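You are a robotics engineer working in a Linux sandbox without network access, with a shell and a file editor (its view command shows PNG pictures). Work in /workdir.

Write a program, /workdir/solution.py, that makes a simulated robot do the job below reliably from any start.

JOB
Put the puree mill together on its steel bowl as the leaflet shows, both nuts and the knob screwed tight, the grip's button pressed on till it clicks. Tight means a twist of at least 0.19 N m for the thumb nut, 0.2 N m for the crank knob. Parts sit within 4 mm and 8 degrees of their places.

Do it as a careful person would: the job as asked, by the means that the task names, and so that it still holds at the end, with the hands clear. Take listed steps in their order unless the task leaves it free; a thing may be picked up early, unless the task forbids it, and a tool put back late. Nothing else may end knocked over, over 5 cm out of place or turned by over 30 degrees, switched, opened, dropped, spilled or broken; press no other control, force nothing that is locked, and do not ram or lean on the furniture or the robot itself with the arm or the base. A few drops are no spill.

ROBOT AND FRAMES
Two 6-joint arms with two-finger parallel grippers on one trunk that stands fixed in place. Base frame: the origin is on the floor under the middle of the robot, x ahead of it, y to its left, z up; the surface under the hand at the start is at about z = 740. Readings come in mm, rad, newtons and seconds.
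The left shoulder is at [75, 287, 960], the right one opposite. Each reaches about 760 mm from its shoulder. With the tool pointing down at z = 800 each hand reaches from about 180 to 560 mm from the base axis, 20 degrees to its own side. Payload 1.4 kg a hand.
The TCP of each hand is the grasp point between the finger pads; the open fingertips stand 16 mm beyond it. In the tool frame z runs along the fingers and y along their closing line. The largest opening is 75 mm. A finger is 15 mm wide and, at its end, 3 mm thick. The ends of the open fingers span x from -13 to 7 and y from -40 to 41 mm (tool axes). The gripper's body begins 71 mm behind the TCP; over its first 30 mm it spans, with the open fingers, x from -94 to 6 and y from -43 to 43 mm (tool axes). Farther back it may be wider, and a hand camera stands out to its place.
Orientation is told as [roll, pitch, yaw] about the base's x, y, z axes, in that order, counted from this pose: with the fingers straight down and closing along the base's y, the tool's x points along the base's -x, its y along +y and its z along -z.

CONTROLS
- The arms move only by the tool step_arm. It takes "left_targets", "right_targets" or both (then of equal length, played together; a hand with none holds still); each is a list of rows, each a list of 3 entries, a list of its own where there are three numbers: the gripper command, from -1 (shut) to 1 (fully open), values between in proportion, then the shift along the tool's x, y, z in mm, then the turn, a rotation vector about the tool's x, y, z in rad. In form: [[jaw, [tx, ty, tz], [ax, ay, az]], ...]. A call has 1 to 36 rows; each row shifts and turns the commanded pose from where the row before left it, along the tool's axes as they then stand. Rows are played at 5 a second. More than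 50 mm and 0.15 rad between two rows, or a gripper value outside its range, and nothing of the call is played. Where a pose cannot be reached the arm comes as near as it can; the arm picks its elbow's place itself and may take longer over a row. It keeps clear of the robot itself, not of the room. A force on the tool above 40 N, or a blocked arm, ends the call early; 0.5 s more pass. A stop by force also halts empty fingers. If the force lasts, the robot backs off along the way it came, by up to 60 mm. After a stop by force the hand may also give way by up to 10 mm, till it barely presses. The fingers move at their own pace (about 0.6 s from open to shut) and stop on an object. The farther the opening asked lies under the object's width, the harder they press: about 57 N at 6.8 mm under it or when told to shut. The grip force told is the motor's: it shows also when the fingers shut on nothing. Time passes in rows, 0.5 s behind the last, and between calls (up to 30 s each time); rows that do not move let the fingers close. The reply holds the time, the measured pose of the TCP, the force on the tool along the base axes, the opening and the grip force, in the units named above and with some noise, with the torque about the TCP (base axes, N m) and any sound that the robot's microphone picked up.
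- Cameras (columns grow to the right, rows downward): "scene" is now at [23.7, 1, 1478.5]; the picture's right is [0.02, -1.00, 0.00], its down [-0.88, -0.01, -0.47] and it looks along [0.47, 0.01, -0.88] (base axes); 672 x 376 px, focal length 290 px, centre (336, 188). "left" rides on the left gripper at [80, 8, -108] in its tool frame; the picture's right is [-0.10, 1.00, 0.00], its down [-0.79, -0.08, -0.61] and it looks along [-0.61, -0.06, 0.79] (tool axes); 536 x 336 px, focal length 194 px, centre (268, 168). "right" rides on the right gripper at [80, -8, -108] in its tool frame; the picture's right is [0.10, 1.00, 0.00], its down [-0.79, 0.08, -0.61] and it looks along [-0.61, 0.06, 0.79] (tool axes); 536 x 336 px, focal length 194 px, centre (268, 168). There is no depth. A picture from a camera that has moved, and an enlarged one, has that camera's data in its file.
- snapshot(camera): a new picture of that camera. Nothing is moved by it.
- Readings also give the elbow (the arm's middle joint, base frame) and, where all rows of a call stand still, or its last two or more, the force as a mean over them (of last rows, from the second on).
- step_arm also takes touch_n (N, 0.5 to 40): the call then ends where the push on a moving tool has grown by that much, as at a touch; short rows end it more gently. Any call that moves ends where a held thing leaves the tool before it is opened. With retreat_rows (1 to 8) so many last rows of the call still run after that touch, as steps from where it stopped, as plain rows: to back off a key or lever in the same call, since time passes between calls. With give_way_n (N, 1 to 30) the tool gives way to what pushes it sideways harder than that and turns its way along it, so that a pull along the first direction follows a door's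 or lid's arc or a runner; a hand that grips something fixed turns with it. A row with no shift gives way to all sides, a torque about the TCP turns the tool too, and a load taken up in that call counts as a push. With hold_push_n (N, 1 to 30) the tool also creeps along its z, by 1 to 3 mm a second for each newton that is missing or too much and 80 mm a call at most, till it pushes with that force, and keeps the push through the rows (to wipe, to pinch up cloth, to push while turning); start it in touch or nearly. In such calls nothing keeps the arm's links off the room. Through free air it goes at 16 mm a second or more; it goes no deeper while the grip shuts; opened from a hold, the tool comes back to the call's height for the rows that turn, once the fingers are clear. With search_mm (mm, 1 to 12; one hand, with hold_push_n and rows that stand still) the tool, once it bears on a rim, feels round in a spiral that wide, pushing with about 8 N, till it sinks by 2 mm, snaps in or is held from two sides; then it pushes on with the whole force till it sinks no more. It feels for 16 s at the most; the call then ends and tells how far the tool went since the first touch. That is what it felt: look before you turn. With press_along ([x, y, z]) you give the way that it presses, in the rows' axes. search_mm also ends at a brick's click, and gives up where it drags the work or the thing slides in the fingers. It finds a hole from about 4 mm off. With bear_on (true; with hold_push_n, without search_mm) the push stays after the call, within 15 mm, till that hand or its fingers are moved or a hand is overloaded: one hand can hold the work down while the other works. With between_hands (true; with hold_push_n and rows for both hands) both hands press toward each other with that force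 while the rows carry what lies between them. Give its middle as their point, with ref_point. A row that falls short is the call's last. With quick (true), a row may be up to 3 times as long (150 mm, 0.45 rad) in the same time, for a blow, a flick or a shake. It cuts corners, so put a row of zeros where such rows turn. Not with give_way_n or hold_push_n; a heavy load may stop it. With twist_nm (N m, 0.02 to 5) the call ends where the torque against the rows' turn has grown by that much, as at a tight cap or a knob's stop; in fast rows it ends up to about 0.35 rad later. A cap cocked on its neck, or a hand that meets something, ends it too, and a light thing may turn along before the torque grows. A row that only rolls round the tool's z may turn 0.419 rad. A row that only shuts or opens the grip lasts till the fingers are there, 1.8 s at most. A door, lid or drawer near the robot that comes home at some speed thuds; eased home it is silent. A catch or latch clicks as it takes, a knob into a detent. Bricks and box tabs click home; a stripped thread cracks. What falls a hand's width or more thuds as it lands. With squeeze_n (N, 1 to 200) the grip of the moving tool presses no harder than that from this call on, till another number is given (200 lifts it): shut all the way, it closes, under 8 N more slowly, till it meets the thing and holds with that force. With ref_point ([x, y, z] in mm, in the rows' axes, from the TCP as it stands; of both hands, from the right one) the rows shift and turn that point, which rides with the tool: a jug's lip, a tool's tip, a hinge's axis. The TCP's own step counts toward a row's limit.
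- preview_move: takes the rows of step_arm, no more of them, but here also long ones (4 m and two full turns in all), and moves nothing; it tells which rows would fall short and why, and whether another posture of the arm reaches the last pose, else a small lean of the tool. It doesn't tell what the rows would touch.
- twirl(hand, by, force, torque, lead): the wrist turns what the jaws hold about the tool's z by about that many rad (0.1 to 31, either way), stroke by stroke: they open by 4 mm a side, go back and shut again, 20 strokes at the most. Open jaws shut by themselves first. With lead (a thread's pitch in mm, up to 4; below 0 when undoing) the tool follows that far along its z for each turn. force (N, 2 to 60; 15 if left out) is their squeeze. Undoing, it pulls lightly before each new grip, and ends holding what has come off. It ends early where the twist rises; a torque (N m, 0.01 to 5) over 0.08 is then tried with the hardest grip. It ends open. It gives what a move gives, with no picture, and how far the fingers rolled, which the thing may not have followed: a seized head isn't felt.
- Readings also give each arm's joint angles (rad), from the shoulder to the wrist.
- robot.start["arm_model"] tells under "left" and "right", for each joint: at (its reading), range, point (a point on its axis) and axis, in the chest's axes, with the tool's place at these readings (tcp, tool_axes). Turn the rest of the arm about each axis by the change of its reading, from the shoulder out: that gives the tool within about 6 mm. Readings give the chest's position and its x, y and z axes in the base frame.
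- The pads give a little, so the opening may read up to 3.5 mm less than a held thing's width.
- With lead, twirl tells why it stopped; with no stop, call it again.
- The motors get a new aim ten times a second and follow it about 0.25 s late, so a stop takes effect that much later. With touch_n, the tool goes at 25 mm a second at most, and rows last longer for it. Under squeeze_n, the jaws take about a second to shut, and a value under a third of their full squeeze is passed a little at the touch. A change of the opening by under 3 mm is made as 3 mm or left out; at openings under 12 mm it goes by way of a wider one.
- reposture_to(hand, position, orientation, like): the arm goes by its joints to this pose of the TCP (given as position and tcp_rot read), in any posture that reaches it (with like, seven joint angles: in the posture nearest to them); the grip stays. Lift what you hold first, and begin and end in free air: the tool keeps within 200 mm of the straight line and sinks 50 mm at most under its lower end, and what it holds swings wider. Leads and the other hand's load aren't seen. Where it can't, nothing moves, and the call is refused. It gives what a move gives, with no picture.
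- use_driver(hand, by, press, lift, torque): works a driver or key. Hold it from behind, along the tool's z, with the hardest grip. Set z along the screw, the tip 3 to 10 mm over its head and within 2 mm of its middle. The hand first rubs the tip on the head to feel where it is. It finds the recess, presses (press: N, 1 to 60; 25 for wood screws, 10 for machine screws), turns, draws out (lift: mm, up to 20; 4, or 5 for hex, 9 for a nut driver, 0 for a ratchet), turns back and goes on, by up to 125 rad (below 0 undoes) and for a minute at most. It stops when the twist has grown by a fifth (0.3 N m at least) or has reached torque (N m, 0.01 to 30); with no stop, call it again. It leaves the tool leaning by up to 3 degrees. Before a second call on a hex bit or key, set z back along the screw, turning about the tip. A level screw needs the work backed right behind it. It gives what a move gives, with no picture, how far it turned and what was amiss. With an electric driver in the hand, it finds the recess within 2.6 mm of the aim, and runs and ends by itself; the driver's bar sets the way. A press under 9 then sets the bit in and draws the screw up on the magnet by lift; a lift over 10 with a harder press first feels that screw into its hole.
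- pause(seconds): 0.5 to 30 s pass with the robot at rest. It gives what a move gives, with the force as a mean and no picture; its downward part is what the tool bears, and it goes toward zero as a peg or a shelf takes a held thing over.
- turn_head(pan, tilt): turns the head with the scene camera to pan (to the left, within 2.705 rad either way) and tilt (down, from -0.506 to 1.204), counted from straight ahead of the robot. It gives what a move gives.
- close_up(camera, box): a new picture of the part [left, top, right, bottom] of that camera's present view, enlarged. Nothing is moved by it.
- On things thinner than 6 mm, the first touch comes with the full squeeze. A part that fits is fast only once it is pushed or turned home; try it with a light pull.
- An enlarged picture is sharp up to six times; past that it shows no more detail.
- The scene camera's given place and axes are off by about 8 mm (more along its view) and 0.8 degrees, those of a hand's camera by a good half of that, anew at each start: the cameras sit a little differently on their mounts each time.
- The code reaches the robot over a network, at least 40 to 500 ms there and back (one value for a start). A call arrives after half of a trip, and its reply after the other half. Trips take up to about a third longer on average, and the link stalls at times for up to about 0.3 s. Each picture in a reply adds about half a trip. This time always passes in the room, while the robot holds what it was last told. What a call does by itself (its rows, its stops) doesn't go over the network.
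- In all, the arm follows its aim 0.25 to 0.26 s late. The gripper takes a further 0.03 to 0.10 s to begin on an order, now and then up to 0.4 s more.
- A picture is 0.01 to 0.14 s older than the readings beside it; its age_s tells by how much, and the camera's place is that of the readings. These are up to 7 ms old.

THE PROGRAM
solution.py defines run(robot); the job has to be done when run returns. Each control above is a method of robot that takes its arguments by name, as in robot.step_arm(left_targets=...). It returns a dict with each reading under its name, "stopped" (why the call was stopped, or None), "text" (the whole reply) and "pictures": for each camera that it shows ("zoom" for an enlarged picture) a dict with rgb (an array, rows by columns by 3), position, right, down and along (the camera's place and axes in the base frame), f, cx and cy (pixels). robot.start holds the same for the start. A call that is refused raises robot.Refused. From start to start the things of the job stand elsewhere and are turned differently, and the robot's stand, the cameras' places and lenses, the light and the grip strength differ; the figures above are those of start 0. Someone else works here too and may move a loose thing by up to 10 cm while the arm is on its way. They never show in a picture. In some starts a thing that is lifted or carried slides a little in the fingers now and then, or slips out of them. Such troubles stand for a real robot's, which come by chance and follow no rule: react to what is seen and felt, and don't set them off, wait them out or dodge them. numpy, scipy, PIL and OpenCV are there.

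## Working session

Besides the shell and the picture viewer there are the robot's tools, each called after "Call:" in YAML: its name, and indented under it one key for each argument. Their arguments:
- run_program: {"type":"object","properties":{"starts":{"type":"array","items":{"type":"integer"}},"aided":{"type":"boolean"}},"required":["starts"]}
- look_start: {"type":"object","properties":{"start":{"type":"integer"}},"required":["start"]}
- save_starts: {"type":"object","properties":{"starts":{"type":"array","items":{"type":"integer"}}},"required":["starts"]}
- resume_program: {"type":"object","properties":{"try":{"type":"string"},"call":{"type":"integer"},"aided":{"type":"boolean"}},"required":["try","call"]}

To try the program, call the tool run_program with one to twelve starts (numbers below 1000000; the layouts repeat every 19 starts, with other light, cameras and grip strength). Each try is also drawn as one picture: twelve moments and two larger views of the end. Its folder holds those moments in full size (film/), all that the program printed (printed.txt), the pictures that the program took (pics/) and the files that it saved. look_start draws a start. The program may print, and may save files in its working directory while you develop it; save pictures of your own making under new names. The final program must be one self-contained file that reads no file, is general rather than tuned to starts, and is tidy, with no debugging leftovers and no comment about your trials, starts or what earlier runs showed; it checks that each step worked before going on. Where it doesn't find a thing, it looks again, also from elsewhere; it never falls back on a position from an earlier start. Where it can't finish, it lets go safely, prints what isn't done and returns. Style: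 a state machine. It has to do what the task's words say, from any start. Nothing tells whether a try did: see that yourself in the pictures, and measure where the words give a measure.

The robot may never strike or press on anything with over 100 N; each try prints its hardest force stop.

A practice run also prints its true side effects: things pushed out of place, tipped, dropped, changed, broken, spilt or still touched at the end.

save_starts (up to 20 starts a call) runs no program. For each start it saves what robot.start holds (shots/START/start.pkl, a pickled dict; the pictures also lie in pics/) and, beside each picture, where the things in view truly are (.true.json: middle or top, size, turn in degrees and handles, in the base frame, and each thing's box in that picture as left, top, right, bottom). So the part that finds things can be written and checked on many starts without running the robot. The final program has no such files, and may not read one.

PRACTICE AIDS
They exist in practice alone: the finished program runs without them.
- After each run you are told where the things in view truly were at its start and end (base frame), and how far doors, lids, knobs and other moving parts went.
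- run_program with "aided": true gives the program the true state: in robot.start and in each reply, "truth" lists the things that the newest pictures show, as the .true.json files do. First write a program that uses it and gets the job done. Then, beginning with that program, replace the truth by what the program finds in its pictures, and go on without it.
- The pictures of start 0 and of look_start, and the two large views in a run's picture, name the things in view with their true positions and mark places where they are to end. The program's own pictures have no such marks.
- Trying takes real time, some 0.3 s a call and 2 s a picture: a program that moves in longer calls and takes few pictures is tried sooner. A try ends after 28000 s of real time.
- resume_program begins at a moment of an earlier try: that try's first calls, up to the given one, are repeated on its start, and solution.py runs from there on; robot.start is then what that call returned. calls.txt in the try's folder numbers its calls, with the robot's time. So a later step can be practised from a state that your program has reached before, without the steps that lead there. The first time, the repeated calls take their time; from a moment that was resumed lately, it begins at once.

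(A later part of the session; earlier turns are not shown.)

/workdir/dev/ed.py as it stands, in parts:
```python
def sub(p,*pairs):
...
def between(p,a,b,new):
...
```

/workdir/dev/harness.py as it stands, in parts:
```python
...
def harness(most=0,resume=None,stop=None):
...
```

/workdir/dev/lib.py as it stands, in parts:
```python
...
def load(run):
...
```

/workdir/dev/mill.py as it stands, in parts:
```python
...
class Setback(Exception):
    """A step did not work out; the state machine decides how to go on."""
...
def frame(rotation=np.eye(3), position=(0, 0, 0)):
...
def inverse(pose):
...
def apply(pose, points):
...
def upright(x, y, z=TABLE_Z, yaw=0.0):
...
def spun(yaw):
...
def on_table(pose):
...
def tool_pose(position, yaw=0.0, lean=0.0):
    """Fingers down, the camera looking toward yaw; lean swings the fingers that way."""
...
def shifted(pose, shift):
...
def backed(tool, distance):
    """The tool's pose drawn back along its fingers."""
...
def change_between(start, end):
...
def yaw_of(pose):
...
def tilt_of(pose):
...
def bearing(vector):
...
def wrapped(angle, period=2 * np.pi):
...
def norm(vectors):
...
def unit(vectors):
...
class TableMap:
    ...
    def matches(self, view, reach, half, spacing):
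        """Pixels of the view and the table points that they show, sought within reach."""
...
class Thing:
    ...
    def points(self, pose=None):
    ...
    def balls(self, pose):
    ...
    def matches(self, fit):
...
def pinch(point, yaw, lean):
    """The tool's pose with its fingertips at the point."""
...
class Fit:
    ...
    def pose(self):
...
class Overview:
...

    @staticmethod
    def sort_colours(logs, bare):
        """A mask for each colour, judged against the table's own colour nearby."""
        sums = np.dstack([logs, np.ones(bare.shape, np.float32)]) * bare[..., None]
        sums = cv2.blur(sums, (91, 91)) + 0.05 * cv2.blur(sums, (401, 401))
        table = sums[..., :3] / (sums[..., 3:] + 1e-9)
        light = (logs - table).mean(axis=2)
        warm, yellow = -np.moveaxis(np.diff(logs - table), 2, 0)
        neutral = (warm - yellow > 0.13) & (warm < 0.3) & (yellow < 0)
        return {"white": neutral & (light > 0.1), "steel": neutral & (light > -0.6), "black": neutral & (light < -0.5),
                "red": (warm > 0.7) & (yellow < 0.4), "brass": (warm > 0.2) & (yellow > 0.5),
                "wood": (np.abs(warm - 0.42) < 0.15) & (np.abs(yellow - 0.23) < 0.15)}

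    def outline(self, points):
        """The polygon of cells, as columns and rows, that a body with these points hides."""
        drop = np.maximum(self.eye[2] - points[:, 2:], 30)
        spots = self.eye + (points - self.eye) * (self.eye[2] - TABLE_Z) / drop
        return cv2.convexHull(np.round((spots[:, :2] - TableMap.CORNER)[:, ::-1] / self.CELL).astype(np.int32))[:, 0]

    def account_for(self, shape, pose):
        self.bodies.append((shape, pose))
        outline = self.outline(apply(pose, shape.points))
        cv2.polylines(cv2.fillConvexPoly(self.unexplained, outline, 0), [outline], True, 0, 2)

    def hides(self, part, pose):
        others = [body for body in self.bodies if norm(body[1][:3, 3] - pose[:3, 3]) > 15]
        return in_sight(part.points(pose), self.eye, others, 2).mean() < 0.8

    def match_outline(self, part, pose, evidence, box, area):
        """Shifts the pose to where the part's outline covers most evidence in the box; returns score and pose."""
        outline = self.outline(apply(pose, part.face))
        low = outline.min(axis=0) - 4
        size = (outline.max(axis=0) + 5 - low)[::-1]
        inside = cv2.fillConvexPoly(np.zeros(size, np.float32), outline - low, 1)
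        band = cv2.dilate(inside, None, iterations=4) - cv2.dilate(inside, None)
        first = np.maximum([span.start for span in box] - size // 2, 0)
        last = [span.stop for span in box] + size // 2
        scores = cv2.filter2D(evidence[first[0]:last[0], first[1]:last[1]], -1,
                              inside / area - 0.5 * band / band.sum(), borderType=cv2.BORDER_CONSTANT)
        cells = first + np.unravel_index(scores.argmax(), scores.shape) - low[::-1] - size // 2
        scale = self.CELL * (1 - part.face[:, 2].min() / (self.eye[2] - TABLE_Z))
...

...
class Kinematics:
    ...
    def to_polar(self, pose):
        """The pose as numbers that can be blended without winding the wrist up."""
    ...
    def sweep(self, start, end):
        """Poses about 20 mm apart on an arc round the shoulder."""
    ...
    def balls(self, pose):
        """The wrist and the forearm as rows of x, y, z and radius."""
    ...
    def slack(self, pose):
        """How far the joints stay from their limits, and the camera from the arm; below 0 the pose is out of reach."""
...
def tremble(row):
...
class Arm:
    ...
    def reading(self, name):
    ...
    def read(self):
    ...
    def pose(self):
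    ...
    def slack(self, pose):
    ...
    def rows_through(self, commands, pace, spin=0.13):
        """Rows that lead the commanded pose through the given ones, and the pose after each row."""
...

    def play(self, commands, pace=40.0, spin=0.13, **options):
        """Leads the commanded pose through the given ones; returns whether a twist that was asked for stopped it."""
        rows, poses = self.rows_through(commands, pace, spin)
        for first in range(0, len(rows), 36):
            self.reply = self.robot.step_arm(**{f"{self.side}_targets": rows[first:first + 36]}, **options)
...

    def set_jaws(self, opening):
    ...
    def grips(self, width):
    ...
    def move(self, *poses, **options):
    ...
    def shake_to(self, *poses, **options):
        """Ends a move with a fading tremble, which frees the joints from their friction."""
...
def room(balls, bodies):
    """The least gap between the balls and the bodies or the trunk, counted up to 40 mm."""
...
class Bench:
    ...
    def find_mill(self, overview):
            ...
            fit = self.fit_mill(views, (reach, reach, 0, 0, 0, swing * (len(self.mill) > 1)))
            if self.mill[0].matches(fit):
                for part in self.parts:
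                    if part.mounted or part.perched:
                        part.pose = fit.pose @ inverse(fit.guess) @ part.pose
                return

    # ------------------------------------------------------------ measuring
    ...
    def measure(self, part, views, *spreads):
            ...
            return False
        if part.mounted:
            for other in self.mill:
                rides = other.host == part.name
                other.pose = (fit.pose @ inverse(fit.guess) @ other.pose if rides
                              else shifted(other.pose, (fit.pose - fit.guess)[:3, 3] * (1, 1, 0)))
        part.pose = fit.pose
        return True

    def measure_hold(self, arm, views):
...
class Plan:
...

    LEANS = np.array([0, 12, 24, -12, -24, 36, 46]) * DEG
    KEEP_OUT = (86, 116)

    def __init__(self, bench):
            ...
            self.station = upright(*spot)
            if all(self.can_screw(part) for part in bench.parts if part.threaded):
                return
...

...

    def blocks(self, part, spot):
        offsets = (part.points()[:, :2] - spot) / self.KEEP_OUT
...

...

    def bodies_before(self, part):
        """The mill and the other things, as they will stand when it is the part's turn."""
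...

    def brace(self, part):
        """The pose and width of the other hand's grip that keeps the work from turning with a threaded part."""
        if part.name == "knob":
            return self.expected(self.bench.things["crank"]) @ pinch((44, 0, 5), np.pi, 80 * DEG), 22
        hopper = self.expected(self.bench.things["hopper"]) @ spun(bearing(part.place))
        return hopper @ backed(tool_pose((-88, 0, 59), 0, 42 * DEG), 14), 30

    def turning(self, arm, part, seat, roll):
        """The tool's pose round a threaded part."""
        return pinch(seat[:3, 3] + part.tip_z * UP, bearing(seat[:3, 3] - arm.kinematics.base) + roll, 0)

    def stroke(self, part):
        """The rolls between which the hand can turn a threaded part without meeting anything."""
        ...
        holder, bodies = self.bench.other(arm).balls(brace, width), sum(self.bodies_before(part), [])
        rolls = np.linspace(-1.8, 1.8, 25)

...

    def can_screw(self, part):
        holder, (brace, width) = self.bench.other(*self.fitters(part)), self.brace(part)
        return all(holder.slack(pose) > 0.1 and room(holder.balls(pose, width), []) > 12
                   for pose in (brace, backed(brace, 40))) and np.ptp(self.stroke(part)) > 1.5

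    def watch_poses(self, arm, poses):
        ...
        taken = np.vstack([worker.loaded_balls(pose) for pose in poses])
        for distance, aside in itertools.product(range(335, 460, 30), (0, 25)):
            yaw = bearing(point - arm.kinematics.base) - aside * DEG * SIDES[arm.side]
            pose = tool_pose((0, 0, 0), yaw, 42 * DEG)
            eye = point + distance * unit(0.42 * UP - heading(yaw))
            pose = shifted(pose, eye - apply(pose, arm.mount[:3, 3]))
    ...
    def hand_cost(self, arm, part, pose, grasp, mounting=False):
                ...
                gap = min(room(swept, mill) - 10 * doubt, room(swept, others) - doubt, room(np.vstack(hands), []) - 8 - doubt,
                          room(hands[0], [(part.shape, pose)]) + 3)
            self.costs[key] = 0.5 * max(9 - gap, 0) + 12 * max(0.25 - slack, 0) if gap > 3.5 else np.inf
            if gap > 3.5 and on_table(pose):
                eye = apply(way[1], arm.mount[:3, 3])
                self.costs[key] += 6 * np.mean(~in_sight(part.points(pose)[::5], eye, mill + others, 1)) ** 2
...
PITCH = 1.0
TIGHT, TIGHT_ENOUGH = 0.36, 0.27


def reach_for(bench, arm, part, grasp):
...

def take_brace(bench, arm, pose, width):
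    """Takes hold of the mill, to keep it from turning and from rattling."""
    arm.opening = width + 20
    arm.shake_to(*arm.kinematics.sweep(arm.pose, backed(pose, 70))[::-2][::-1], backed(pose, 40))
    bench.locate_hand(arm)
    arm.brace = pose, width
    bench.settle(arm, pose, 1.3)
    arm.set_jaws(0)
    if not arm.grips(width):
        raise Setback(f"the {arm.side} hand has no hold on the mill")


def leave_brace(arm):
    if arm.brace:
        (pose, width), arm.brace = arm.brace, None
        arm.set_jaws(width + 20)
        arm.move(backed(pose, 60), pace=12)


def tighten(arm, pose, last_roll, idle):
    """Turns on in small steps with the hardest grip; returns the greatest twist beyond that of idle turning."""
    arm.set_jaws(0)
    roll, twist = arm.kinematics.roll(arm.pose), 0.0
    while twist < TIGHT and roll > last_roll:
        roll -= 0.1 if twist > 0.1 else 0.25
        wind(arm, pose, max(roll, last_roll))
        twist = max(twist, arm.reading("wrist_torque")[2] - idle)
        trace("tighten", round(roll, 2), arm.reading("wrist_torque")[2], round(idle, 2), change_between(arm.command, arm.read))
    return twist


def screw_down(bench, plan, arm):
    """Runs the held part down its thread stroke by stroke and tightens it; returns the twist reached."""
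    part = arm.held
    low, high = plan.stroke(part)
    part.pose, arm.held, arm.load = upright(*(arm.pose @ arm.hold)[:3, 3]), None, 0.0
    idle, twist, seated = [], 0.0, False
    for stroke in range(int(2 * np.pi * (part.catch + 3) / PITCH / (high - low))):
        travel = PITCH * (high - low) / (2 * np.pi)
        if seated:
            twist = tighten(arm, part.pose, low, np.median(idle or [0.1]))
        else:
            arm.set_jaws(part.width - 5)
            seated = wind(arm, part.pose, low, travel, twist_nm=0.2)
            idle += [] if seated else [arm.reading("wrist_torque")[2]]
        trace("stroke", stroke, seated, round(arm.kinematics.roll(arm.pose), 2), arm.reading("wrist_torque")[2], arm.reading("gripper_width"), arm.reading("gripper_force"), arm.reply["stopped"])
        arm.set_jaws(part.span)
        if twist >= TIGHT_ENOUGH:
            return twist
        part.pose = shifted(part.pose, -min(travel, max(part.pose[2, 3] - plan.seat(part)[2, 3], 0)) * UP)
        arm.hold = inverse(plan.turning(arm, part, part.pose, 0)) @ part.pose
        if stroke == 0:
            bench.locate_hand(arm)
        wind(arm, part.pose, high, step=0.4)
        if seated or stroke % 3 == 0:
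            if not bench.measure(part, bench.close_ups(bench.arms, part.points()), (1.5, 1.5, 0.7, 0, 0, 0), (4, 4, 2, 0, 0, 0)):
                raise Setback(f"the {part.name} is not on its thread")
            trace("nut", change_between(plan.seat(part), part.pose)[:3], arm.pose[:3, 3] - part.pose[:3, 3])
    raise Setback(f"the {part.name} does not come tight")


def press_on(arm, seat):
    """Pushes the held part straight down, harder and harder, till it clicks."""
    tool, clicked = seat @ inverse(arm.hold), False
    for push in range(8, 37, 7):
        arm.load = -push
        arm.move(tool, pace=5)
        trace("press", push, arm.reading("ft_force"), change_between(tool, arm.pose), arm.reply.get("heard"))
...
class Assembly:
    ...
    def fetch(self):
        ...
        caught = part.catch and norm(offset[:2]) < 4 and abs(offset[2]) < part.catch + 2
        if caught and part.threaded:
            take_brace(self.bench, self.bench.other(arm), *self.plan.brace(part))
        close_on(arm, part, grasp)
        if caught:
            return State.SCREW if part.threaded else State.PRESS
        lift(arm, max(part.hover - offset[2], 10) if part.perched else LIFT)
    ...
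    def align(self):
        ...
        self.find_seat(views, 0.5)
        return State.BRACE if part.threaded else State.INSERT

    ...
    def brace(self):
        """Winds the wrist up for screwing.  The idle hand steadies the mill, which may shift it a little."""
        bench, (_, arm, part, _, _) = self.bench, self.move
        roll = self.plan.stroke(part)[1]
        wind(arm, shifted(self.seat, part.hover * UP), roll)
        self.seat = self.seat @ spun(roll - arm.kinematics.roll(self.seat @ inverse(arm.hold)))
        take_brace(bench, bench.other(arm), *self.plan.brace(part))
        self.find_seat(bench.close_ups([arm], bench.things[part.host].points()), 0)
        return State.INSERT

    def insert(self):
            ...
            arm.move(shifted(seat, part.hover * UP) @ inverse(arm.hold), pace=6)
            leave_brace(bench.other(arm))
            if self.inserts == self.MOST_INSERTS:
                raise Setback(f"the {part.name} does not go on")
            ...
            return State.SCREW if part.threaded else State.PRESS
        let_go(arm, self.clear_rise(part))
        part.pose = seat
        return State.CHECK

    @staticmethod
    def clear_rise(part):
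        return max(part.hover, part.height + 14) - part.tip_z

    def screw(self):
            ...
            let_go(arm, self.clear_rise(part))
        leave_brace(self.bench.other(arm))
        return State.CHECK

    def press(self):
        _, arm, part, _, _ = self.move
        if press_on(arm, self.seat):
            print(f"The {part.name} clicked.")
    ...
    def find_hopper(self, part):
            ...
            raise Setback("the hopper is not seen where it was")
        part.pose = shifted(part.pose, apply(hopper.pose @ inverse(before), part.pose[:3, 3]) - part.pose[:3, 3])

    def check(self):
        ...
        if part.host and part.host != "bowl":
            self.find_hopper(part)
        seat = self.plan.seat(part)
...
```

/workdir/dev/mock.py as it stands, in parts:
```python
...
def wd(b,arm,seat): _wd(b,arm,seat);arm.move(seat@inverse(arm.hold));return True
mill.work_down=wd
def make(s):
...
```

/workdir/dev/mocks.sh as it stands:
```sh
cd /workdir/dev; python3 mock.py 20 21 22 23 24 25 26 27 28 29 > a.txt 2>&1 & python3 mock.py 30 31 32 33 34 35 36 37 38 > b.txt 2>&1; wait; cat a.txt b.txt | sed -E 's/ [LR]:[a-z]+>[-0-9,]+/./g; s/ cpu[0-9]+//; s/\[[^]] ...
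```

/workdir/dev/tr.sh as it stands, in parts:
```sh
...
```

```bash
cd /workdir; cp -r src dev/old/src_before_tilt; python3 - <<'E'
import sys; sys.path.insert(0,'dev')
from ed import *
sub('50',('''    def play(self, commands, pace=40.0, spin=0.13, **options):
        """Leads the commanded pose through the given ones; returns whether a twist that was asked for stopped it."""
        rows, poses = self.rows_through(commands, pace, spin)
''','''    def play(self, commands, pace=40.0, spin=0.13, shut_from=None, **options):
        """Leads the commanded pose through the given ones; returns whether a twist that was asked for stopped it."""
        rows, poses = self.rows_through(commands, pace, spin)
        for row in rows[shut_from:] if shut_from else ():
            row[0], self.opening = -1.0, 0.0
'''))
sub('60',('''        if part.mounted:
            for other in self.mill:
                rides = other.host == part.name
                other.pose = (fit.pose @ inverse(fit.guess) @ other.pose if rides
                              else shifted(other.pose, (fit.pose - fit.guess)[:3, 3] * (1, 1, 0)))
        part.pose = fit.pose
        return True
''','''        self.place(part, fit.pose)
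        return True

    def carries(self, part, other):
        return other is part or (other.host is not None and self.carries(part, self.things[other.host]))

    def place(self, part, pose):
        """Notes where the part is.  In the mill, what it carries goes with it and what lies under it slides along."""
        motion, slide = pose @ inverse(part.pose), (pose - part.pose)[:3, 3] * (1, 1, 0)
        for other in self.parts:
            if other is part or part.mounted and (other.mounted or other.perched):
                other.pose = motion @ other.pose if self.carries(part, other) else shifted(other.pose, slide)
'''),
('''            if self.mill[0].matches(fit):
                for part in self.parts:
                    if part.mounted or part.perched:
                        part.pose = fit.pose @ inverse(fit.guess) @ part.pose
                return
''','''            if self.mill[0].matches(fit):
                self.place(self.mill[0], fit.pose)
                return
'''))
between('70','    def blocks(self, part, spot):','    def bodies_before','''    @staticmethod
    def bar_yaw(spot):
        """The bar's direction at a station: sideways, but turned a little toward the farther arm."""
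        return np.pi / 2 + (-28 if spot[1] > 0 else 28) * DEG

    def blocks(self, part, spot):
        offsets = apply(inverse(upright(*spot, yaw=self.bar_yaw(spot))), part.points())[:, :2] / self.KEEP_OUT
        return part.name != "bowl" and not part.perched and norm(offsets).min() < 1

    def station_cost(self, spot):
        near, far = sorted(self.distances(spot))
        known = [part for part in self.bench.parts if part.pose is not None]
        clearing = sum(0.7 + part.radius / 40 for part in known if self.blocks(part, spot))
        hand_overs = sum(all(norm((part.pose[:3, 3] - arm.kinematics.base)[:2]) > 560 for arm in self.fitters(part, spot))
                         for part in known)
        return clearing + 1.5 * hand_overs + norm(np.maximum([near - 385, far - 410, 330 - spot[0]], 0) / (20, 35, 20)) ** 2

    # ------------------------------------------------------------ places on the mill

    def fitters(self, part, spot=None):
        """The arms that may put the part on."""
        left, right = self.bench.arms
        near, far = (left, right) if (spot or self.station[:2, 3])[1] > 0 else (right, left)
        return {"left nut": [left], "right nut": [right], "knob": [near], "button": [far]}.get(part.name, [left, right])

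    def expected(self, part):
        return part.pose if part.mounted else self.seat(part)

    def seat(self, part):
        """Where the part belongs.  The crank lies along the bar and points to the farther arm."""
        if part.host is None:
            return self.station
        things = self.bench.things
        seat = self.expected(things[part.host]) @ frame(position=part.place)
        if part.name == "hopper":
            return seat @ spun(self.bar_yaw(self.station[:2, 3]) - yaw_of(seat))
        if part.name in ("paddle", "crank"):
            swing = yaw_of(self.expected(things["hopper"])) + np.pi * (self.station[1, 3] > 0) - yaw_of(seat)
            return seat @ spun(swing + np.pi / 2 if part.name == "paddle" else wrapped(swing, np.pi / 2))
        return seat

''')
between('70','    def brace(self, part):','    def turning','''    def brace(self, part):
        """The pose and width of the grip by which the other hand steadies the mill while the part is fastened.

        It takes the lug on its side; for the knob it takes the bar, with the crank caught between the fingers.
        """
        (arm,) = self.fitters(part)
        hopper = self.expected(self.bench.things["hopper"]) @ spun(np.pi * (arm.side == "right"))
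        if part.name == "knob":
            return hopper @ pinch((-36, 0, 70.5), 0, 72 * DEG), 26
        return hopper @ pinch((-87, 0, 52), 0, 42 * DEG), 30

''')
sub('70',("KEEP_OUT = (86, 116)","KEEP_OUT = (116, 86)"),
("if all(self.can_screw(part) for part in bench.parts if part.threaded):","if all(self.can_fasten(part) for part in bench.parts if part.catch):"),
("def can_screw(self, part):","def can_fasten(self, part):"),
("for pose in (brace, backed(brace, 40))) and np.ptp(self.stroke(part)) > 1.5","for pose in (brace, backed(brace, 40))) and (not part.threaded or np.ptp(self.stroke(part)) > 1.2)"))
between('80','def take_brace','def tighten','''def take_brace(bench, arm, pose, width):
    """Takes hold of the mill and raises that side of it off the bowl, on whose rim it would chatter during the work.

    The fingers shut while the hand is already rising.
    """
    arm.opening = width + 20
    arm.shake_to(*arm.kinematics.sweep(arm.pose, backed(pose, 70))[::-2][::-1], backed(pose, 40))
    bench.locate_hand(arm)
    arm.brace = pose, width
    for _ in range(3):
        bench.settle(arm, shifted(pose, -5 * UP), 1.5)
        arm.opening = width + 12
        arm.play([shifted(arm.command, 21 * UP)], pace=7.1, shut_from=1)
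        if arm.grips(width):
            return
        arm.set_jaws(width + 20)
    raise Setback(f"the {arm.side} hand has no hold on the mill")


def raise_brace(holder, rise):
    command = shifted(holder.command, rise * UP)
    holder.play([shifted(command, (2 - row / 4) * tremble(row)) for row in range(9)])


def trim_brace(bench, arm):
    """Follows the mill with the working hand's camera and keeps its held side a little raised; returns the views."""
    holder, hopper = bench.other(arm), bench.things["hopper"]
    for _ in range(4):
        views = bench.close_ups([arm], hopper.points())
        if not bench.measure(hopper, views, (2.5, 2.5, 1.5, 0.015, 0.015, 0.015), (7, 7, 3, 0.03, 0.03, 0.05)):
            raise Setback("the hopper is not seen where it was")
        outward = unit((holder.pose - hopper.pose)[:3, 3] * (1, 1, 0))
        raised = hopper.pose[2, 3] - TABLE_Z - hopper.place[2] - 66 * hopper.pose[:3, 2] @ outward
        trace("raised", round(raised, 1), round(tilt_of(hopper.pose) / DEG, 1))
        if abs(raised - RAISED) < 2.5:
            return views
        raise_brace(holder, RAISED - raised)
    raise Setback("the mill does not follow the hand that holds it")


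def leave_brace(bench, arm):
    if arm.brace:
        (pose, width), arm.brace, hopper = arm.brace, None, bench.things["hopper"]
        arm.set_jaws(width + 20)
        bench.place(hopper, upright(*hopper.pose[:2, 3], TABLE_Z + hopper.place[2], yaw_of(hopper.pose)))
        arm.move(backed(frame(pose[:3, :3], arm.pose[:3, 3]), 60), pace=12)


''')
between('80','def screw_down','def press_on','''def screw_down(bench, plan, arm):
    """Runs the held part down its thread stroke by stroke and tightens it; returns the twist reached."""
    part = arm.held
    low, high = plan.stroke(part)
    part.pose, arm.held, arm.load = frame(plan.seat(part)[:3, :3], (arm.pose @ arm.hold)[:3, 3]), None, 0.0
    idle, twist, seated = [], 0.0, False
    for stroke in range(int(2 * np.pi * (part.catch + 3) / PITCH / (high - low))):
        travel = PITCH * (high - low) / (2 * np.pi)
        if seated:
            twist = tighten(arm, part.pose, low, np.median(idle or [0.1]))
        else:
            arm.set_jaws(part.width - 5)
            seated = wind(arm, part.pose, low, travel, twist_nm=0.2)
            idle += [] if seated else [arm.reading("wrist_torque")[2]]
        trace("stroke", stroke, seated, round(arm.kinematics.roll(arm.pose), 2), arm.reading("wrist_torque")[2], arm.reading("gripper_width"), arm.reading("gripper_force"), arm.reply["stopped"])
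        arm.set_jaws(part.span)
        if twist >= TIGHT_ENOUGH:
            return twist
        part.pose = shifted(part.pose, -min(travel, max(part.pose[2, 3] - plan.seat(part)[2, 3], 0)) * UP)
        arm.hold = inverse(pinch(part.tip_z * UP, 0, 0))
        if stroke == 0:
            bench.locate_hand(arm)
        wind(arm, part.pose, high, step=0.4)
        if seated or stroke % 3 == 0:
            if not bench.measure(part, trim_brace(bench, arm), (1.5, 1.5, 0.7, 0, 0, 0), (4, 4, 2, 0, 0, 0)):
                raise Setback(f"the {part.name} is not on its thread")
            trace("nut", change_between(plan.seat(part), part.pose)[:3], (arm.pose @ arm.hold - part.pose)[:3, 3])
            if norm((arm.pose @ arm.hold - part.pose)[:3, 3]) > 2.5:
                arm.shake_to(part.pose @ spun(high - arm.kinematics.roll(part.pose @ inverse(arm.hold))) @ inverse(arm.hold))
    raise Setback(f"the {part.name} does not come tight")


''')
sub('80',("TIGHT, TIGHT_ENOUGH = 0.36, 0.27\n","TIGHT, TIGHT_ENOUGH = 0.36, 0.27\nRAISED = 5.0\n"),
("def press_on(arm, seat):","def press_on(bench, arm, seat):"),
("        arm.load = -push\n","        raise_brace(bench.other(arm), 1.5)\n        arm.load = -push\n"))
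sub('90',("""        self.find_seat(bench.close_ups([arm], bench.things[part.host].points()), 0)
""","""        self.find_seat(trim_brace(bench, arm), 0)
"""),
('''        """Winds the wrist up for screwing.  The idle hand steadies the mill, which may shift it a little."""
        bench, (_, arm, part, _, _) = self.bench, self.move
        roll = self.plan.stroke(part)[1]
        wind(arm, shifted(self.seat, part.hover * UP), roll)
        self.seat = self.seat @ spun(roll - arm.kinematics.roll(self.seat @ inverse(arm.hold)))
''','''        """Winds the wrist up for screwing.  The idle hand steadies the mill, which shifts it a little."""
        bench, (_, arm, part, _, _) = self.bench, self.move
        if part.threaded:
            roll = self.plan.stroke(part)[1]
            wind(arm, shifted(self.seat, part.hover * UP), roll)
            self.seat = self.seat @ spun(roll - arm.kinematics.roll(self.seat @ inverse(arm.hold)))
'''),
("return State.BRACE if part.threaded else State.INSERT","return State.BRACE if part.catch else State.INSERT"),
("        if caught and part.threaded:\n","        if caught:\n"),
("            leave_brace(bench.other(arm))\n","            leave_brace(bench, bench.other(arm))\n"),
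("        leave_brace(self.bench.other(arm))\n","        leave_brace(self.bench, self.bench.other(arm))\n"),
("            leave_brace(arm)\n","            leave_brace(self.bench, arm)\n"),
("        if press_on(arm, self.seat):","        if press_on(self.bench, arm, self.seat):"),
("""        let_go(arm, self.clear_rise(part))
        return State.CHECK

    def find_hopper(self, part):
        \"\"\"Follows the mill, with the part that lies on it, if the work has shifted it.\"\"\"
        hopper = self.bench.things["hopper"]
        before = hopper.pose
""","""        let_go(arm, self.clear_rise(part))
        leave_brace(self.bench, self.bench.other(arm))
        return State.CHECK

    def find_hopper(self):
        \"\"\"Follows the mill if the work has shifted it.\"\"\"
        hopper = self.bench.things["hopper"]
"""),
("""        part.pose = shifted(part.pose, apply(hopper.pose @ inverse(before), part.pose[:3, 3]) - part.pose[:3, 3])
""",""),("self.find_hopper(part)","self.find_hopper()"))
s=open('dev/mock.py').read()
s=s.replace("mill.work_down=wd","mill.work_down=wd;mill.RAISED=0")
open('dev/mock.py','w').write(s)
E
cat dev/ed.py; cd dev; GAP=1 timeout 550 sh mocks.sh >/dev/null; cat a.txt b.txt | cut -c1-260
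```

```text
def sub(p,*pairs):
    import glob
    p=glob.glob('/workdir/src/%s*'%p)[0];s=open(p).read()
    for a,b in pairs:
        assert s.count(a)==1,(p,a,s.count(a))
        s=s.replace(a,b)
    open(p,'w').write(s)
def between(p,a,b,new):
    import glob
    p=glob.glob('/workdir/src/%s*'%p)[0];s=open(p).read()
    assert s.count(a)==1,(a,s.count(a));i=s.index(a);j=s.index(b,i+1) if b else len(s)
    open(p,'w').write(s[:i]+new+s[j:])
30 cpu54 t1076 [340. -20.] R:rnut>395,-300 R:knob>440,-270 L:collar>380,375 L:lnut>380,210 L:grip>410,420 Setback: the idle hand has no place to watch from. R:crank(c8 l0 r-1.5,-0.9) L:button(c10 l-12 r-2.0,-1.9) {'knobr1': -2}
31 cpu44 t976 [330. -30.] R:disc>440,-285 R:spring>365,-345 R:knob>350,-240 L:collar>335,285 Setback: the left arm finds no free way. L:collar>335,285 R:rnut>410,-375 L:button(c19 l-12 r0.9,1.8) Setback: the left arm finds no free way. Not done: button. {'knob
32 cpu40 t1106 [340. -30.] R:spring>380,-330 L:bar>410,330 R:rnut>440,-345 R:paddle>530,-375 R:button>305,45 L:button>395,270 Setback: the idle hand has no place to watch from. Setback: the idle hand has no place to watch from. Not done: button. {'knobr1': -2,
33 cpu67 t1081 [350.   0.] L:lnut>455,315 R:rnut>425,-330 R:grip>365,-345 R:button>305,45 L:button>350,345 Setback: the idle hand has no place to watch from. Setback: the idle hand has no place to watch from. Not done: button. {'knobr1': -1, 'buttonr0': -18, '
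34 cpu0 t11 None Setback: there is no place to build the mill. Setback: there is no place to build the mill. Not done: bowl, hopper, disc, paddle, spring, collar, bar, left nut, r 
/workdir/dev/mill.py:985: RuntimeWarning: invalid value encountered in arcsin
  angles = [azimuth, raised, slope - raised, pitch - slope, np.arcsin(along @ across), wrapped(roll + np.pi)]
```

```bash
cd /workdir; pkill -f mock.py; python3 - <<'E'
import sys; sys.path.insert(0,'dev')
from ed import *
sub('60',('''            if other is part or part.mounted and (other.mounted or other.perched):
                other.pose = motion @ other.pose if self.carries(part, other) else shifted(other.pose, slide)
''','''            if part.mounted and (other.mounted or other.perched):
                other.pose = motion @ other.pose if self.carries(part, other) else shifted(other.pose, slide)
        part.pose = pose
'''))
E
cd dev; cat > k2.py <<'E'
from mock import *
A=make(25);b=A.bench;P=Plan(b);L,R=b.arms
for t in b.things.values():
    if t.name!='leaflet': t.pose=None
T=b.things
for off in (28,18,10):
  Plan.bar_yaw=staticmethod(lambda spot:np.pi/2+off*DEG*(-1 if spot[1]>0 else 1))
  for st in ((360,-50),(335,-65),(330,-20),(370,-80),(320,-90)):
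    P.station=upright(*st);o=[]
    for n in ('left nut','right nut','knob'):
        p=T[n];h=b.other(*P.fitters(p));br,w=P.brace(p)
        o.append((round(min(h.slack(x) for x in (br,backed(br,40))),2),round(min(room(h.balls(x,w),[]) for x in (br,backed(br,40)))),round(np.ptp(P.stroke(p)),1)))
    seat=P.seat(T['button']);az=bearing(seat[:3,3]-L.kinematics.base)
    print(off,st,*[str(tuple(map(float,x))) for x in o],[round(float(L.slack(pinch(seat[:3,3]+25*UP,az,l*DEG))),2) for l in (0,12,24)])
E
python3 k2.py
```

```text
28 (360, -50) (0.02, 40.0, 3.6) (0.62, 40.0, 3.6) (0.25, 40.0, 1.6) [-1.0, 0.27, 0.66]
28 (335, -65) (-0.01, 40.0, 3.6) (0.59, 40.0, 3.6) (0.21, 40.0, 1.6) [-1.0, 0.28, 0.66]
28 (330, -20) (0.14, 40.0, 3.6) (0.48, 40.0, 3.6) (0.09, 33.0, 1.5) [0.02, 0.39, 0.72]
28 (370, -80) (-0.07, 40.0, 3.6) (0.72, 40.0, 3.6) (0.35, 40.0, 1.6) [-1.0, 0.01, 0.59]
28 (320, -90) (-0.08, 40.0, 3.6) (0.62, 34.0, 3.6) (0.25, 27.0, 1.6) [-1.0, 0.21, 0.63]
18 (360, -50) (0.22, 40.0, 3.6) (0.7, 40.0, 3.6) (0.34, 40.0, 1.3) [-1.0, 0.3, 0.67]
18 (335, -65) (0.18, 40.0, 3.6) (0.66, 40.0, 3.6) (0.29, 40.0, 1.3) [-1.0, 0.31, 0.67]
18 (330, -20) (0.35, 40.0, 3.6) (0.56, 40.0, 3.6) (0.18, 40.0, 1.3) [0.06, 0.41, 0.72]
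18 (370, -80) (0.11, 40.0, 3.6) (0.8, 40.0, 3.6) (0.43, 40.0, 1.5) [-1.0, 0.14, 0.61]
18 (320, -90) (0.09, 40.0, 3.6) (0.67, 40.0, 3.6) (0.3, 40.0, 1.5) [-1.0, 0.25, 0.65]
10 (360, -50) (0.39, 40.0, 3.6) (0.81, 40.0, 3.6) (0.45, 40.0, 1.3) [-0.22, 0.32, 0.68]
10 (335, -65) (0.35, 40.0, 3.6) (0.75, 40.0, 3.6) (0.38, 40.0, 1.2) [-0.2, 0.33, 0.68]
10 (330, -20) (0.54, 40.0, 3.6) (0.64, 40.0, 3.6) (0.3, 40.0, 1.2) [0.08, 0.42, 0.73]
10 (370, -80) (0.28, 40.0, 3.6) (0.9, 40.0, 3.6) (0.54, 40.0, 1.3) [-1.0, 0.21, 0.63]
10 (320, -90) (0.24, 40.0, 3.6) (0.75, 40.0, 3.6) (0.38, 40.0, 1.3) [-1.0, 0.28, 0.66]
```

```bash
cd /workdir; python3 - <<'E'
import sys; sys.path.insert(0,'dev')
from ed import *
sub('70',("(-28 if spot[1] > 0 else 28)","(-17 if spot[1] > 0 else 17)"),("np.linspace(-1.8, 1.8, 25)","np.linspace(-1.85, 1.85, 38)"))
E
cd dev; (GAP=1 timeout 280 python3 mock.py 31 32 20 21 > a.txt 2>&1 & GAP=1 timeout 280 python3 mock.py 33 34 30 38 > b.txt 2>&1; wait); cat a.txt b.txt | sed -E 's/ [LR]:[a-z]+>[-0-9,]+/./g'
```

```text
31 cpu47 t1114 [330. -30.].... Setback: the left arm finds no free way.....(c7 l-24 r1.4,-1.6) {'knobr1': -1, 'buttonl1': -15, 'buttonr1': -4, 'buttonr0': 6}
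32 cpu36 t1028 [340. -60.]..... {'knobr1': -2, 'buttonr0': -3, 'buttonl1': -12, 'buttonr1': 1}
20 cpu32 t1020 [320. -50.]..... {'knobr1': -1, 'buttonl1': 0}
21 cpu41 t1074 [340. -20.].....(c7 l46 r-0.0,-0.2) {'knobr1': -1, 'buttonr0': -16, 'buttonl1': -15, 'buttonr1': -4}
33 cpu62 t1094 [320.   0.]..... Setback: the idle hand has no place to watch from. Setback: the idle hand has no place to watch from. Not done: button. {'knobr1': 0, 'buttonr0': -10, 'buttonl1': -16, 'buttonr1': -4}
34 cpu13 t291 [350. -80.]..... Setback: the idle hand has no place to watch from. Setback: the idle hand has no place to watch from. Not done: hopper, disc, paddle, spring, collar, bar, left nut, right n 
30 cpu55 t1055 [330. -10.]...... R:crank(c9 l-12 r-1.8,1.9) {'knobr1': 0, 'buttonr0': 3, 'buttonl1': -13, 'buttonr1': 1}
38 cpu46 t971 [330. -20.]... R:grip(c7 l-12 r-0.0,1.9) {'knobr1': 2}
```

```bash
cd /workdir; python3 - <<'E'
import sys; sys.path.insert(0,'dev')
from ed import *
sub('70',("        return hopper @ pinch((-87, 0, 52), 0, 42 * DEG), 30\n","        return hopper @ (pinch((-87, 0, 52), 0, 42 * DEG) if part.threaded else pinch((-84, 0, 55), 0, 58 * DEG)), 30\n"),
("""                          room(hands[0], [(part.shape, pose)]) + 3)
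""","""                          room(hands[0], [(part.shape, pose)]) + 3)
                if mounting and part.name == "button" and not on_table(pose):
                    gap = min(gap, gap_between(balls, self.bench.other(arm).balls(*self.brace(part))) - 10)
"""),
("""        for distance, aside in itertools.product(range(335, 460, 30), (0, 25)):
            yaw = bearing(point - arm.kinematics.base) - aside * DEG * SIDES[arm.side]
            pose = tool_pose((0, 0, 0), yaw, 42 * DEG)
""","""        for lean, distance, aside in itertools.product((42, 28), range(335, 460, 30), (0, 12, 25, -15, 40)):
            yaw = bearing(point - arm.kinematics.base) - aside * DEG * SIDES[arm.side]
            pose = tool_pose((0, 0, 0), yaw, lean * DEG)
"""))
E
cd dev; cat > k3.py <<'E'
from mock import *
A=make(31);b=A.bench
_r=Bench.route
def route(b,arm,goal):
    r=_r(b,arm,goal)
    if r is None:
        k=arm.kinematics;print(arm.side,arm.held and arm.held.name,k.to_polar(arm.pose),k.to_polar(goal),arm.slack(arm.pose),arm.slack(goal),b.room_on_the_way(arm,arm.pose),b.room_on_the_way(arm,goal))
        print([(round(arm.slack(shifted(p,u*UP)),2),round(b.room_on_the_way(arm,shifted(p,u*UP)))) for p in (arm.pose,goal) for u in range(0,140,30)])
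    return r
Bench.route=route;Assembly.MOST_SETBACKS=0;Assembly.fetch=lambda s:State.END
A.run(State.CHOOSE);print(out)
E
(GAP=1 timeout 280 python3 mock.py 32 21 30 > a.txt 2>&1 & (python3 k3.py; GAP=1 timeout 280 python3 mock.py 33 34 > b.txt 2>&1); wait); cat a.txt b.txt | sed -E 's/ [LR]:[a-z]+>[-0-9,]+/./g'
```

```text
['R:disc>440,-285', 'R:spring>365,-345', 'R:knob>350,-240', 'L:collar>335,285', 'R:rnut>410,-375', 'L:button>365,240(c8 l-12 r1.1,-1.9)']
32 cpu37 t1064 [340. -20.]...... {'knobr1': -1, 'buttonl1': 4}
21 cpu42 t1069 [340. -20.].....(c7 l46 r-0.0,-0.2) {'knobr1': -1, 'buttonl1': 3}
30 cpu54 t1055 [330. -10.]...... R:crank(c9 l-12 r-1.8,1.9) {'knobr1': 0}
33 cpu52 t1035 [320.   0.]..... {'knobr1': 0, 'buttonl1': 4}
34 cpu11 t11 None Setback: there is no place to build the mill. Setback: there is no place to build the mill. Not done: bowl, hopper, disc, paddle, spring, collar, bar, left nut, r 
```

```bash
cd /workdir; python3 - <<'E'
import sys; sys.path.insert(0,'dev')
from ed import *
sub('70',("np.pi / 2 + (-17 if spot[1] > 0 else 17) * DEG","np.pi / 2 + (-DEG if spot[1] > 0 else DEG) * np.interp(abs(spot[1]), (20, 110), (20, 3))"),
("pinch((-84, 0, 55), 0, 58 * DEG)","pinch((-85, 0, 54), 0, 54 * DEG)"))
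E
cat > solution.py <<'E'
import sys; sys.path.insert(0,'/workdir/dev')
from harness import *
run=harness(most=2)
E
cd dev; (GAP=1 timeout 280 python3 mock.py 32 25 > a.txt 2>&1 & (GAP=1 timeout 280 python3 mock.py 34 27 > b.txt 2>&1); wait); cat a.txt b.txt | sed -E 's/ [LR]:[a-z]+>[-0-9,]+/./g'
```

```text
32 cpu38 t1032 [340. -70.]..... {'knobr1': -1}
25 cpu35 t1011 [340. -30.].... {'knobr1': -1}
34 cpu32 t993 [350. -80.].... {'knobr1': 0, 'buttonl1': 3}
27 cpu36 t1061 [350. -80.]....... {'knobr1': 0, 'buttonr1': 8, 'buttonl1': 0}
```

Call:
run_program:
  starts: [25,32,34,38]
  aided: true

```text
start 25: the program ran to its end; ended at 1591 s after 931 calls; force stops 0; side effects: mill button is still touched; picture: runs/042_start25/film.png
truly, at the start (base frame, mm): mill bowl middle [546.0, 11.0, 777.0], turned -14.0 degrees; mill hopper middle [568.0, 311.0, 782.0], turned 98.0 degrees; sieve disc middle [576.0, -170.0, 757.0], turned 131.0 degrees; mill paddle middle [582.0, -412.0, 788.0], turned -3.0 degrees; mill spring middle [409.0, 110.0, 747.0], turned -75.0 degrees; thrust collar middle [480.0, -290.0, 743.0], turned 92.0 degrees; cross bar middle [362.0, 207.0, 757.0], turned -91.0 degrees; mill crank middle [341.0, 46.0, 767.0], turned -78.0 degrees; wooden grip middle [369.0, -349.0, 757.0], turned 87.0 degrees; thumb nut middle [387.0, -32.0, 747.0], turned 43.0 degrees; thumb nut middle [454.0, -346.0, 747.0], turned -147.0 degrees; crank knob middle [635.0, -292.0, 747.0], turned 54.0 degrees; grip button middle [456.0, -181.0, 747.0], turned 146.0 degrees; bar rest middle [362.0, 207.0, 747.0], turned -91.0 degrees
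truly, at the end (base frame, mm): mill bowl middle [327.0, -17.0, 777.0], turned -86.0 degrees; mill hopper middle [327.0, -18.0, 842.0], turned 108.0 degrees; sieve disc middle [326.0, -17.0, 820.0], turned -166.0 degrees; mill paddle middle [326.0, -17.0, 854.0], turned 104.0 degrees; mill spring middle [326.0, -16.0, 851.0], turned -150.0 degrees; thrust collar middle [326.0, -16.0, 862.0], turned 178.0 degrees; cross bar middle [326.0, -17.0, 869.0], turned -72.0 degrees; mill crank middle [318.0, 6.0, 905.0], turned 109.0 degrees; wooden grip middle [310.0, 30.0, 907.0], turned 178.0 degrees; thumb nut middle [301.0, 64.0, 879.0], turned 138.0 degrees; thumb nut middle [353.0, -100.0, 879.0], turned -24.0 degrees; crank knob middle [326.0, -17.0, 897.0], turned -57.0 degrees; grip button middle [313.0, 33.0, 954.0], turned 113.0 degrees; bar rest middle [362.0, 207.0, 747.0], turned -91.0 degrees
[207 t385] Setback: the spring is not seen where it was.
[412 t758] The left nut is tightened with 0.49 N m.
[546 t976] Setback: the right arm stopped: out of reach.
[584 t1050] The right nut is tightened with 0.45 N m.
[830 t1418] The knob is tightened with 0.41 N m.
[931 t1590] Setback: the crank is not seen where it was.
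end call 931 t1590 mounted 12 cpu 139

start 32: the program ran to its end; ended at 1198 s after 657 calls; force stops 0; side effects: mill hopper is still touched; mill knob is still touched; picture: runs/042_start32/film.png
truly, at the start (base frame, mm): mill bowl middle [586.0, -82.0, 777.0], turned -174.0 degrees; mill hopper middle [594.0, 151.0, 782.0], turned 9.0 degrees; sieve disc middle [507.0, -234.0, 757.0], turned -175.0 degrees; mill paddle middle [631.0, -472.0, 788.0], turned 90.0 degrees; mill spring middle [417.0, -73.0, 747.0], turned -80.0 degrees; thrust collar middle [470.0, -106.0, 743.0], turned -106.0 degrees; cross bar middle [394.0, 139.0, 757.0], turned -95.0 degrees; mill crank middle [328.0, -380.0, 767.0], turned -10.0 degrees; wooden grip middle [481.0, -465.0, 757.0], turned 172.0 degrees; thumb nut middle [350.0, -84.0, 747.0], turned 103.0 degrees; thumb nut middle [322.0, 135.0, 747.0], turned 126.0 degrees; crank knob middle [360.0, -271.0, 747.0], turned 105.0 degrees; grip button middle [418.0, -291.0, 747.0], turned 66.0 degrees; bar rest middle [394.0, 139.0, 747.0], turned -95.0 degrees
truly, at the end (base frame, mm): mill bowl middle [339.0, -77.0, 777.0], turned -157.0 degrees; mill hopper middle [339.0, -78.0, 842.0], turned -81.0 degrees; sieve disc middle [339.0, -79.0, 820.0], turned -119.0 degrees; mill paddle middle [339.0, -79.0, 854.0], turned 171.0 degrees; cross bar middle [339.0, -78.0, 869.0], turned -82.0 degrees; mill crank middle [314.0, -74.0, 904.0], turned 171.0 degrees; thumb nut middle [352.0, -163.0, 879.0], turned -166.0 degrees; thumb nut middle [326.0, 7.0, 879.0], turned -158.0 degrees; crank knob middle [334.0, -71.0, 923.0], turned 113.0 degrees; bar rest middle [394.0, 139.0, 747.0],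 turned -95.0 degrees
[79 t149] Setback: the right arm stopped: out of reach.
[142 t293] Setback: the right arm stopped: stopped in row 8 (right hand): the held thing left the tool; the commanded pose is now the measured one.
[475 t884] The left nut is tightened with 0.43 N m.
[585 t1079] The right nut is tightened with 0.42 N m.
[657 t1198] Setback: something blocks the left hand.
end call 657 t1198 mounted 10 cpu 123

start 34: the program ran to its end; ended at 416 s after 204 calls; force stops 0; side effects: none; picture: runs/042_start34/film.png
truly, at the start (base frame, mm): mill bowl middle [543.0, -43.0, 777.0], turned -88.0 degrees; mill hopper middle [550.0, 254.0, 782.0], turned -179.0 degrees; sieve disc middle [544.0, -222.0, 757.0], turned 175.0 degrees; mill paddle middle [462.0, -509.0, 788.0], turned -134.0 degrees; mill spring middle [566.0, 89.0, 747.0], turned -140.0 degrees; thrust collar middle [366.0, -122.0, 743.0], turned 86.0 degrees; cross bar middle [333.0, 56.0, 757.0], turned -91.0 degrees; mill crank middle [410.0, -232.0, 767.0], turned 125.0 degrees; wooden grip middle [544.0, -383.0, 757.0], turned -120.0 degrees; thumb nut middle [447.0, 75.0, 747.0], turned -167.0 degrees; thumb nut middle [414.0, -11.0, 747.0], turned -99.0 degrees; crank knob middle [381.0, -331.0, 747.0], turned 72.0 degrees; grip button middle [421.0, -108.0, 747.0], turned 9.0 degrees; bar rest middle [333.0, 56.0, 747.0], turned -91.0 degrees
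truly, at the end (base frame, mm): mill bowl middle [366.0, -87.0, 777.0], turned -55.0 degrees; mill hopper middle [366.0, -87.0, 849.0], turned 95.0 degrees; sieve disc middle [359.0, -87.0, 828.0], turned -102.0 degrees; mill paddle middle [462.0, -509.0, 788.0], turned -134.0 degrees; mill spring middle [566.0, 89.0, 747.0], turned -140.0 degrees; thrust collar middle [441.0, -313.0, 743.0], turned 55.0 degrees; cross bar middle [402.0, 387.0, 743.0], turned 1.0 degrees; mill crank middle [410.0, -232.0, 767.0], turned 125.0 degrees; wooden grip middle [544.0, -383.0, 757.0], turned -120.0 degrees; thumb nut middle [447.0, 75.0, 747.0], turned -167.0 degrees; thumb nut middle [370.0, -269.0, 747.0], turned 171.0 degrees; crank knob middle [381.0, -331.0, 747.0], turned 72.0 degrees; grip button middle [388.0, 301.0, 747.0], turned 49.0 degrees; bar rest middle [333.0, 56.0, 747.0], turned -91.0 degrees; leaflet middle [797.0, 39.0, 873.0], turned -98.0 degrees
[175 t346] Setback: the hopper is not seen where it was.
[191 t389] Setback: the disc is not seen where it was.
[204 t415] Setback: the disc cannot be reached.
end call 204 t415 mounted 2 cpu 58

start 38: the program ran to its end; ended at 1376 s after 652 calls; force stops 0; side effects: mill bridge is still touched; mill knob is still touched; picture: runs/042_start38/film.png
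truly, at the start (base frame, mm): mill bowl middle [409.0, 15.0, 777.0], turned -110.0 degrees; mill hopper middle [498.0, 348.0, 782.0], turned -159.0 degrees; sieve disc middle [540.0, -158.0, 757.0], turned 81.0 degrees; mill paddle middle [549.0, -321.0, 788.0], turned -41.0 degrees; mill spring middle [216.0, -21.0, 747.0], turned 135.0 degrees; thrust collar middle [404.0, -171.0, 743.0], turned 120.0 degrees; cross bar middle [261.0, 206.0, 757.0], turned -125.0 degrees; mill crank middle [310.0, -121.0, 767.0], turned -83.0 degrees; wooden grip middle [220.0, -223.0, 757.0], turned -119.0 degrees; thumb nut middle [387.0, 147.0, 747.0], turned -9.0 degrees; thumb nut middle [514.0, 171.0, 747.0], turned -157.0 degrees; crank knob middle [233.0, -377.0, 747.0], turned 168.0 degrees; grip button middle [325.0, -198.0, 747.0], turned -38.0 degrees; bar rest middle [261.0, 206.0, 747.0], turned -125.0 degrees
truly, at the end (base frame, mm): mill bowl middle [311.0, -22.0, 777.0], turned -112.0 degrees; mill hopper middle [311.0, -22.0, 850.0], turned 115.0 degrees; sieve disc middle [310.0, -21.0, 828.0], turned 167.0 degrees; mill paddle middle [313.0, -23.0, 862.0], turned 27.0 degrees; cross bar middle [314.0, -24.0, 876.0], turned 115.0 degrees; mill crank middle [339.0, -15.0, 910.0], turned 27.0 degrees; wooden grip middle [220.0, -223.0, 757.0], turned -119.0 degrees; thumb nut middle [350.0, -102.0, 879.0], turned 107.0 degrees; thumb nut middle [277.0, 53.0, 894.0], turned -122.0 degrees; crank knob middle [317.0, -31.0, 923.0], turned -172.0 degrees; grip button middle [325.0, -198.0, 747.0], turned -38.0 degrees; bar rest middle [262.0, 206.0, 747.0], turned -125.0 degrees
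[71 t157] Setback: the right arm stopped: stopped in row 5 (right hand): the held thing left the tool; the commanded pose is now the measured one.
[411 t875] The left nut is tightened with 0.54 N m.
[526 t1103] The right nut is tightened with 0.38 N m.
[600 t1263] Setback: something blocks the left hand.
[652 t1376] Setback: the mill does not follow the hand that holds it.
end call 652 t1376 mounted 10 cpu 133
```

```bash
cd /workdir; python3 - <<'E'
import pickle,sys,glob,re
for d in sorted(glob.glob('/workdir/runs/042*')):
  L=pickle.load(open(d+'/log.pkl','rb'))
  for n,name,k,r in L:
    if 'out of reach' in r.get('text',''):
        print(d[14:],n,[l for l in r['text'].split('\n') if 'out of reach' in l],r['right_joint angles'],r['right_position'],r['left_position'])
E
sh dev/tr.sh 042/34 160 192 look | cut -c1-220; python3 dev/kicks.py 042/34; cat dev/calls.py
```

```text
042_start25 543 ["right hand out of reach, approached as far as the arm can: row 1 (row 1: the arm can't take that pose from this posture; short by 0.0 mm and 0.052 rad)"] [0.648, 0.415, 0.0, 1.67, 1.065, 1.504, -1.415] [366.9, -108.7, 890.2] [298.6, 61.0, 872.5]
042_start32 79 ['right hand out of reach, approached as far as the arm can: row 16 (row 16: the arm would meet the other arm; short by 6.0 mm and 0.0 rad)'] [0.99, 0.946, 0.0, 1.216, 0.962, 1.604, -0.106] [305.2, 55.0, 786.6] [171.2, 60.4, 1002.4]
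161 323 hold disc True [(0.56, 571)] [0.08 1. 0.99 0.34 0.15 0.01] [354.68 -81.69 890.28] 83.5 T[352.0, -81.0] z[889.0, 925.0] yaw-108.0 tilt0
161 323 measure hopper True [(0.69, 1330)] [-0.04 -0.11 -0.26 -0. 0. -0.16] [355.15 -82.49 800.17] 98.5 T[352.0, -82.0] z[800.0, 884.0] yaw100.0 tilt0
161 323 == INSERT right disc
163 330 settle [5.58 1.55 0.55 0.01 -0.02 -0. ]
165 335 settle [2.75 -2.74 0.65 -0.02 -0.01 0. ]
167 340 settle [-1.06 -2.36 -1.65 -0.01 0. -0. ]
168 341 grips right True 12 11.0 53.8
171 346 == CHECK right disc
175 346 measure hopper False [(0.07, 1970), (0.08, 1920)] [0. 0. 0. 0. 0. 0.] [355.15 -82.49 800.17] 98.5 T[367.0, -87.0] z[781.0, 917.0] yaw95.0 tilt24
175 346 ## Setback: the hopper is not seen where it was.
175 346 == RECOVER
184 361 == SEARCH
184 361 == CHOOSE
184 361 == FETCH left disc 1.1 [480.97 -0.91 832.17 -0.25 -0. -0.21 -0. ] [481.17 -0.91 832.17 -0.51 -0. -0.21 0. ]
191 389 measure disc False [(0.15, 210), (0.15, 203)] [0. 0. 0. 0. 0. 0.] [355.15 -82.49 803.27] 83.5 T[359.0, -87.0] z[786.0, 871.0] yaw-102.0 tilt22
191 389 ## Setback: the disc is not seen where it was.
191 389 == RECOVER
042_start34 162 INSERT disc b[11,4,0,-3,0] h[10,4,0,-7,0]; 164 INSERT disc b[3,-9,0,4,0] h[3,-9,7,-1,19]; 166 INSERT disc h[-6,0,3,1,-4]; 168 INSERT disc h[-8,-1,3,0,-13]; 170 INSERT disc h[9,1,-4,1,15]; 171 INSERT disc h[6,0,-2,1,6]; 188 FETCH disc 1.1 h[-1,0,0,0,-2]
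"""calls.py 028/25 a b"""
import pickle,sys,glob,numpy as np
np.set_printoptions(precision=2,suppress=True,linewidth=200)
d=glob.glob('/workdir/runs/'+sys.argv[1].replace('/','_start'))[0];L=pickle.load(open(d+'/log.pkl','rb'))
for n,name,k,r in L:
    if int(sys.argv[2])<=n<=int(sys.argv[3]) and name=='step_arm':
        h='left' if 'left_targets' in k else 'right';rows=k[h+'_targets']
        print(n,r['time'],h[0],len(rows),'jaw %.0f'%((rows[-1][0]+1)*37.5),np.array(r[h+'_position']),np.array(r[h+'_tcp_rot']),'F',np.array(r[h+'_ft_force']),'T',np.array(r[h+'_wrist_torque']),r[h+'_gripper_width'],r[h+'_gripper_force'],r.get('heard') or '',(r['stopped'] or '')[:70])
```

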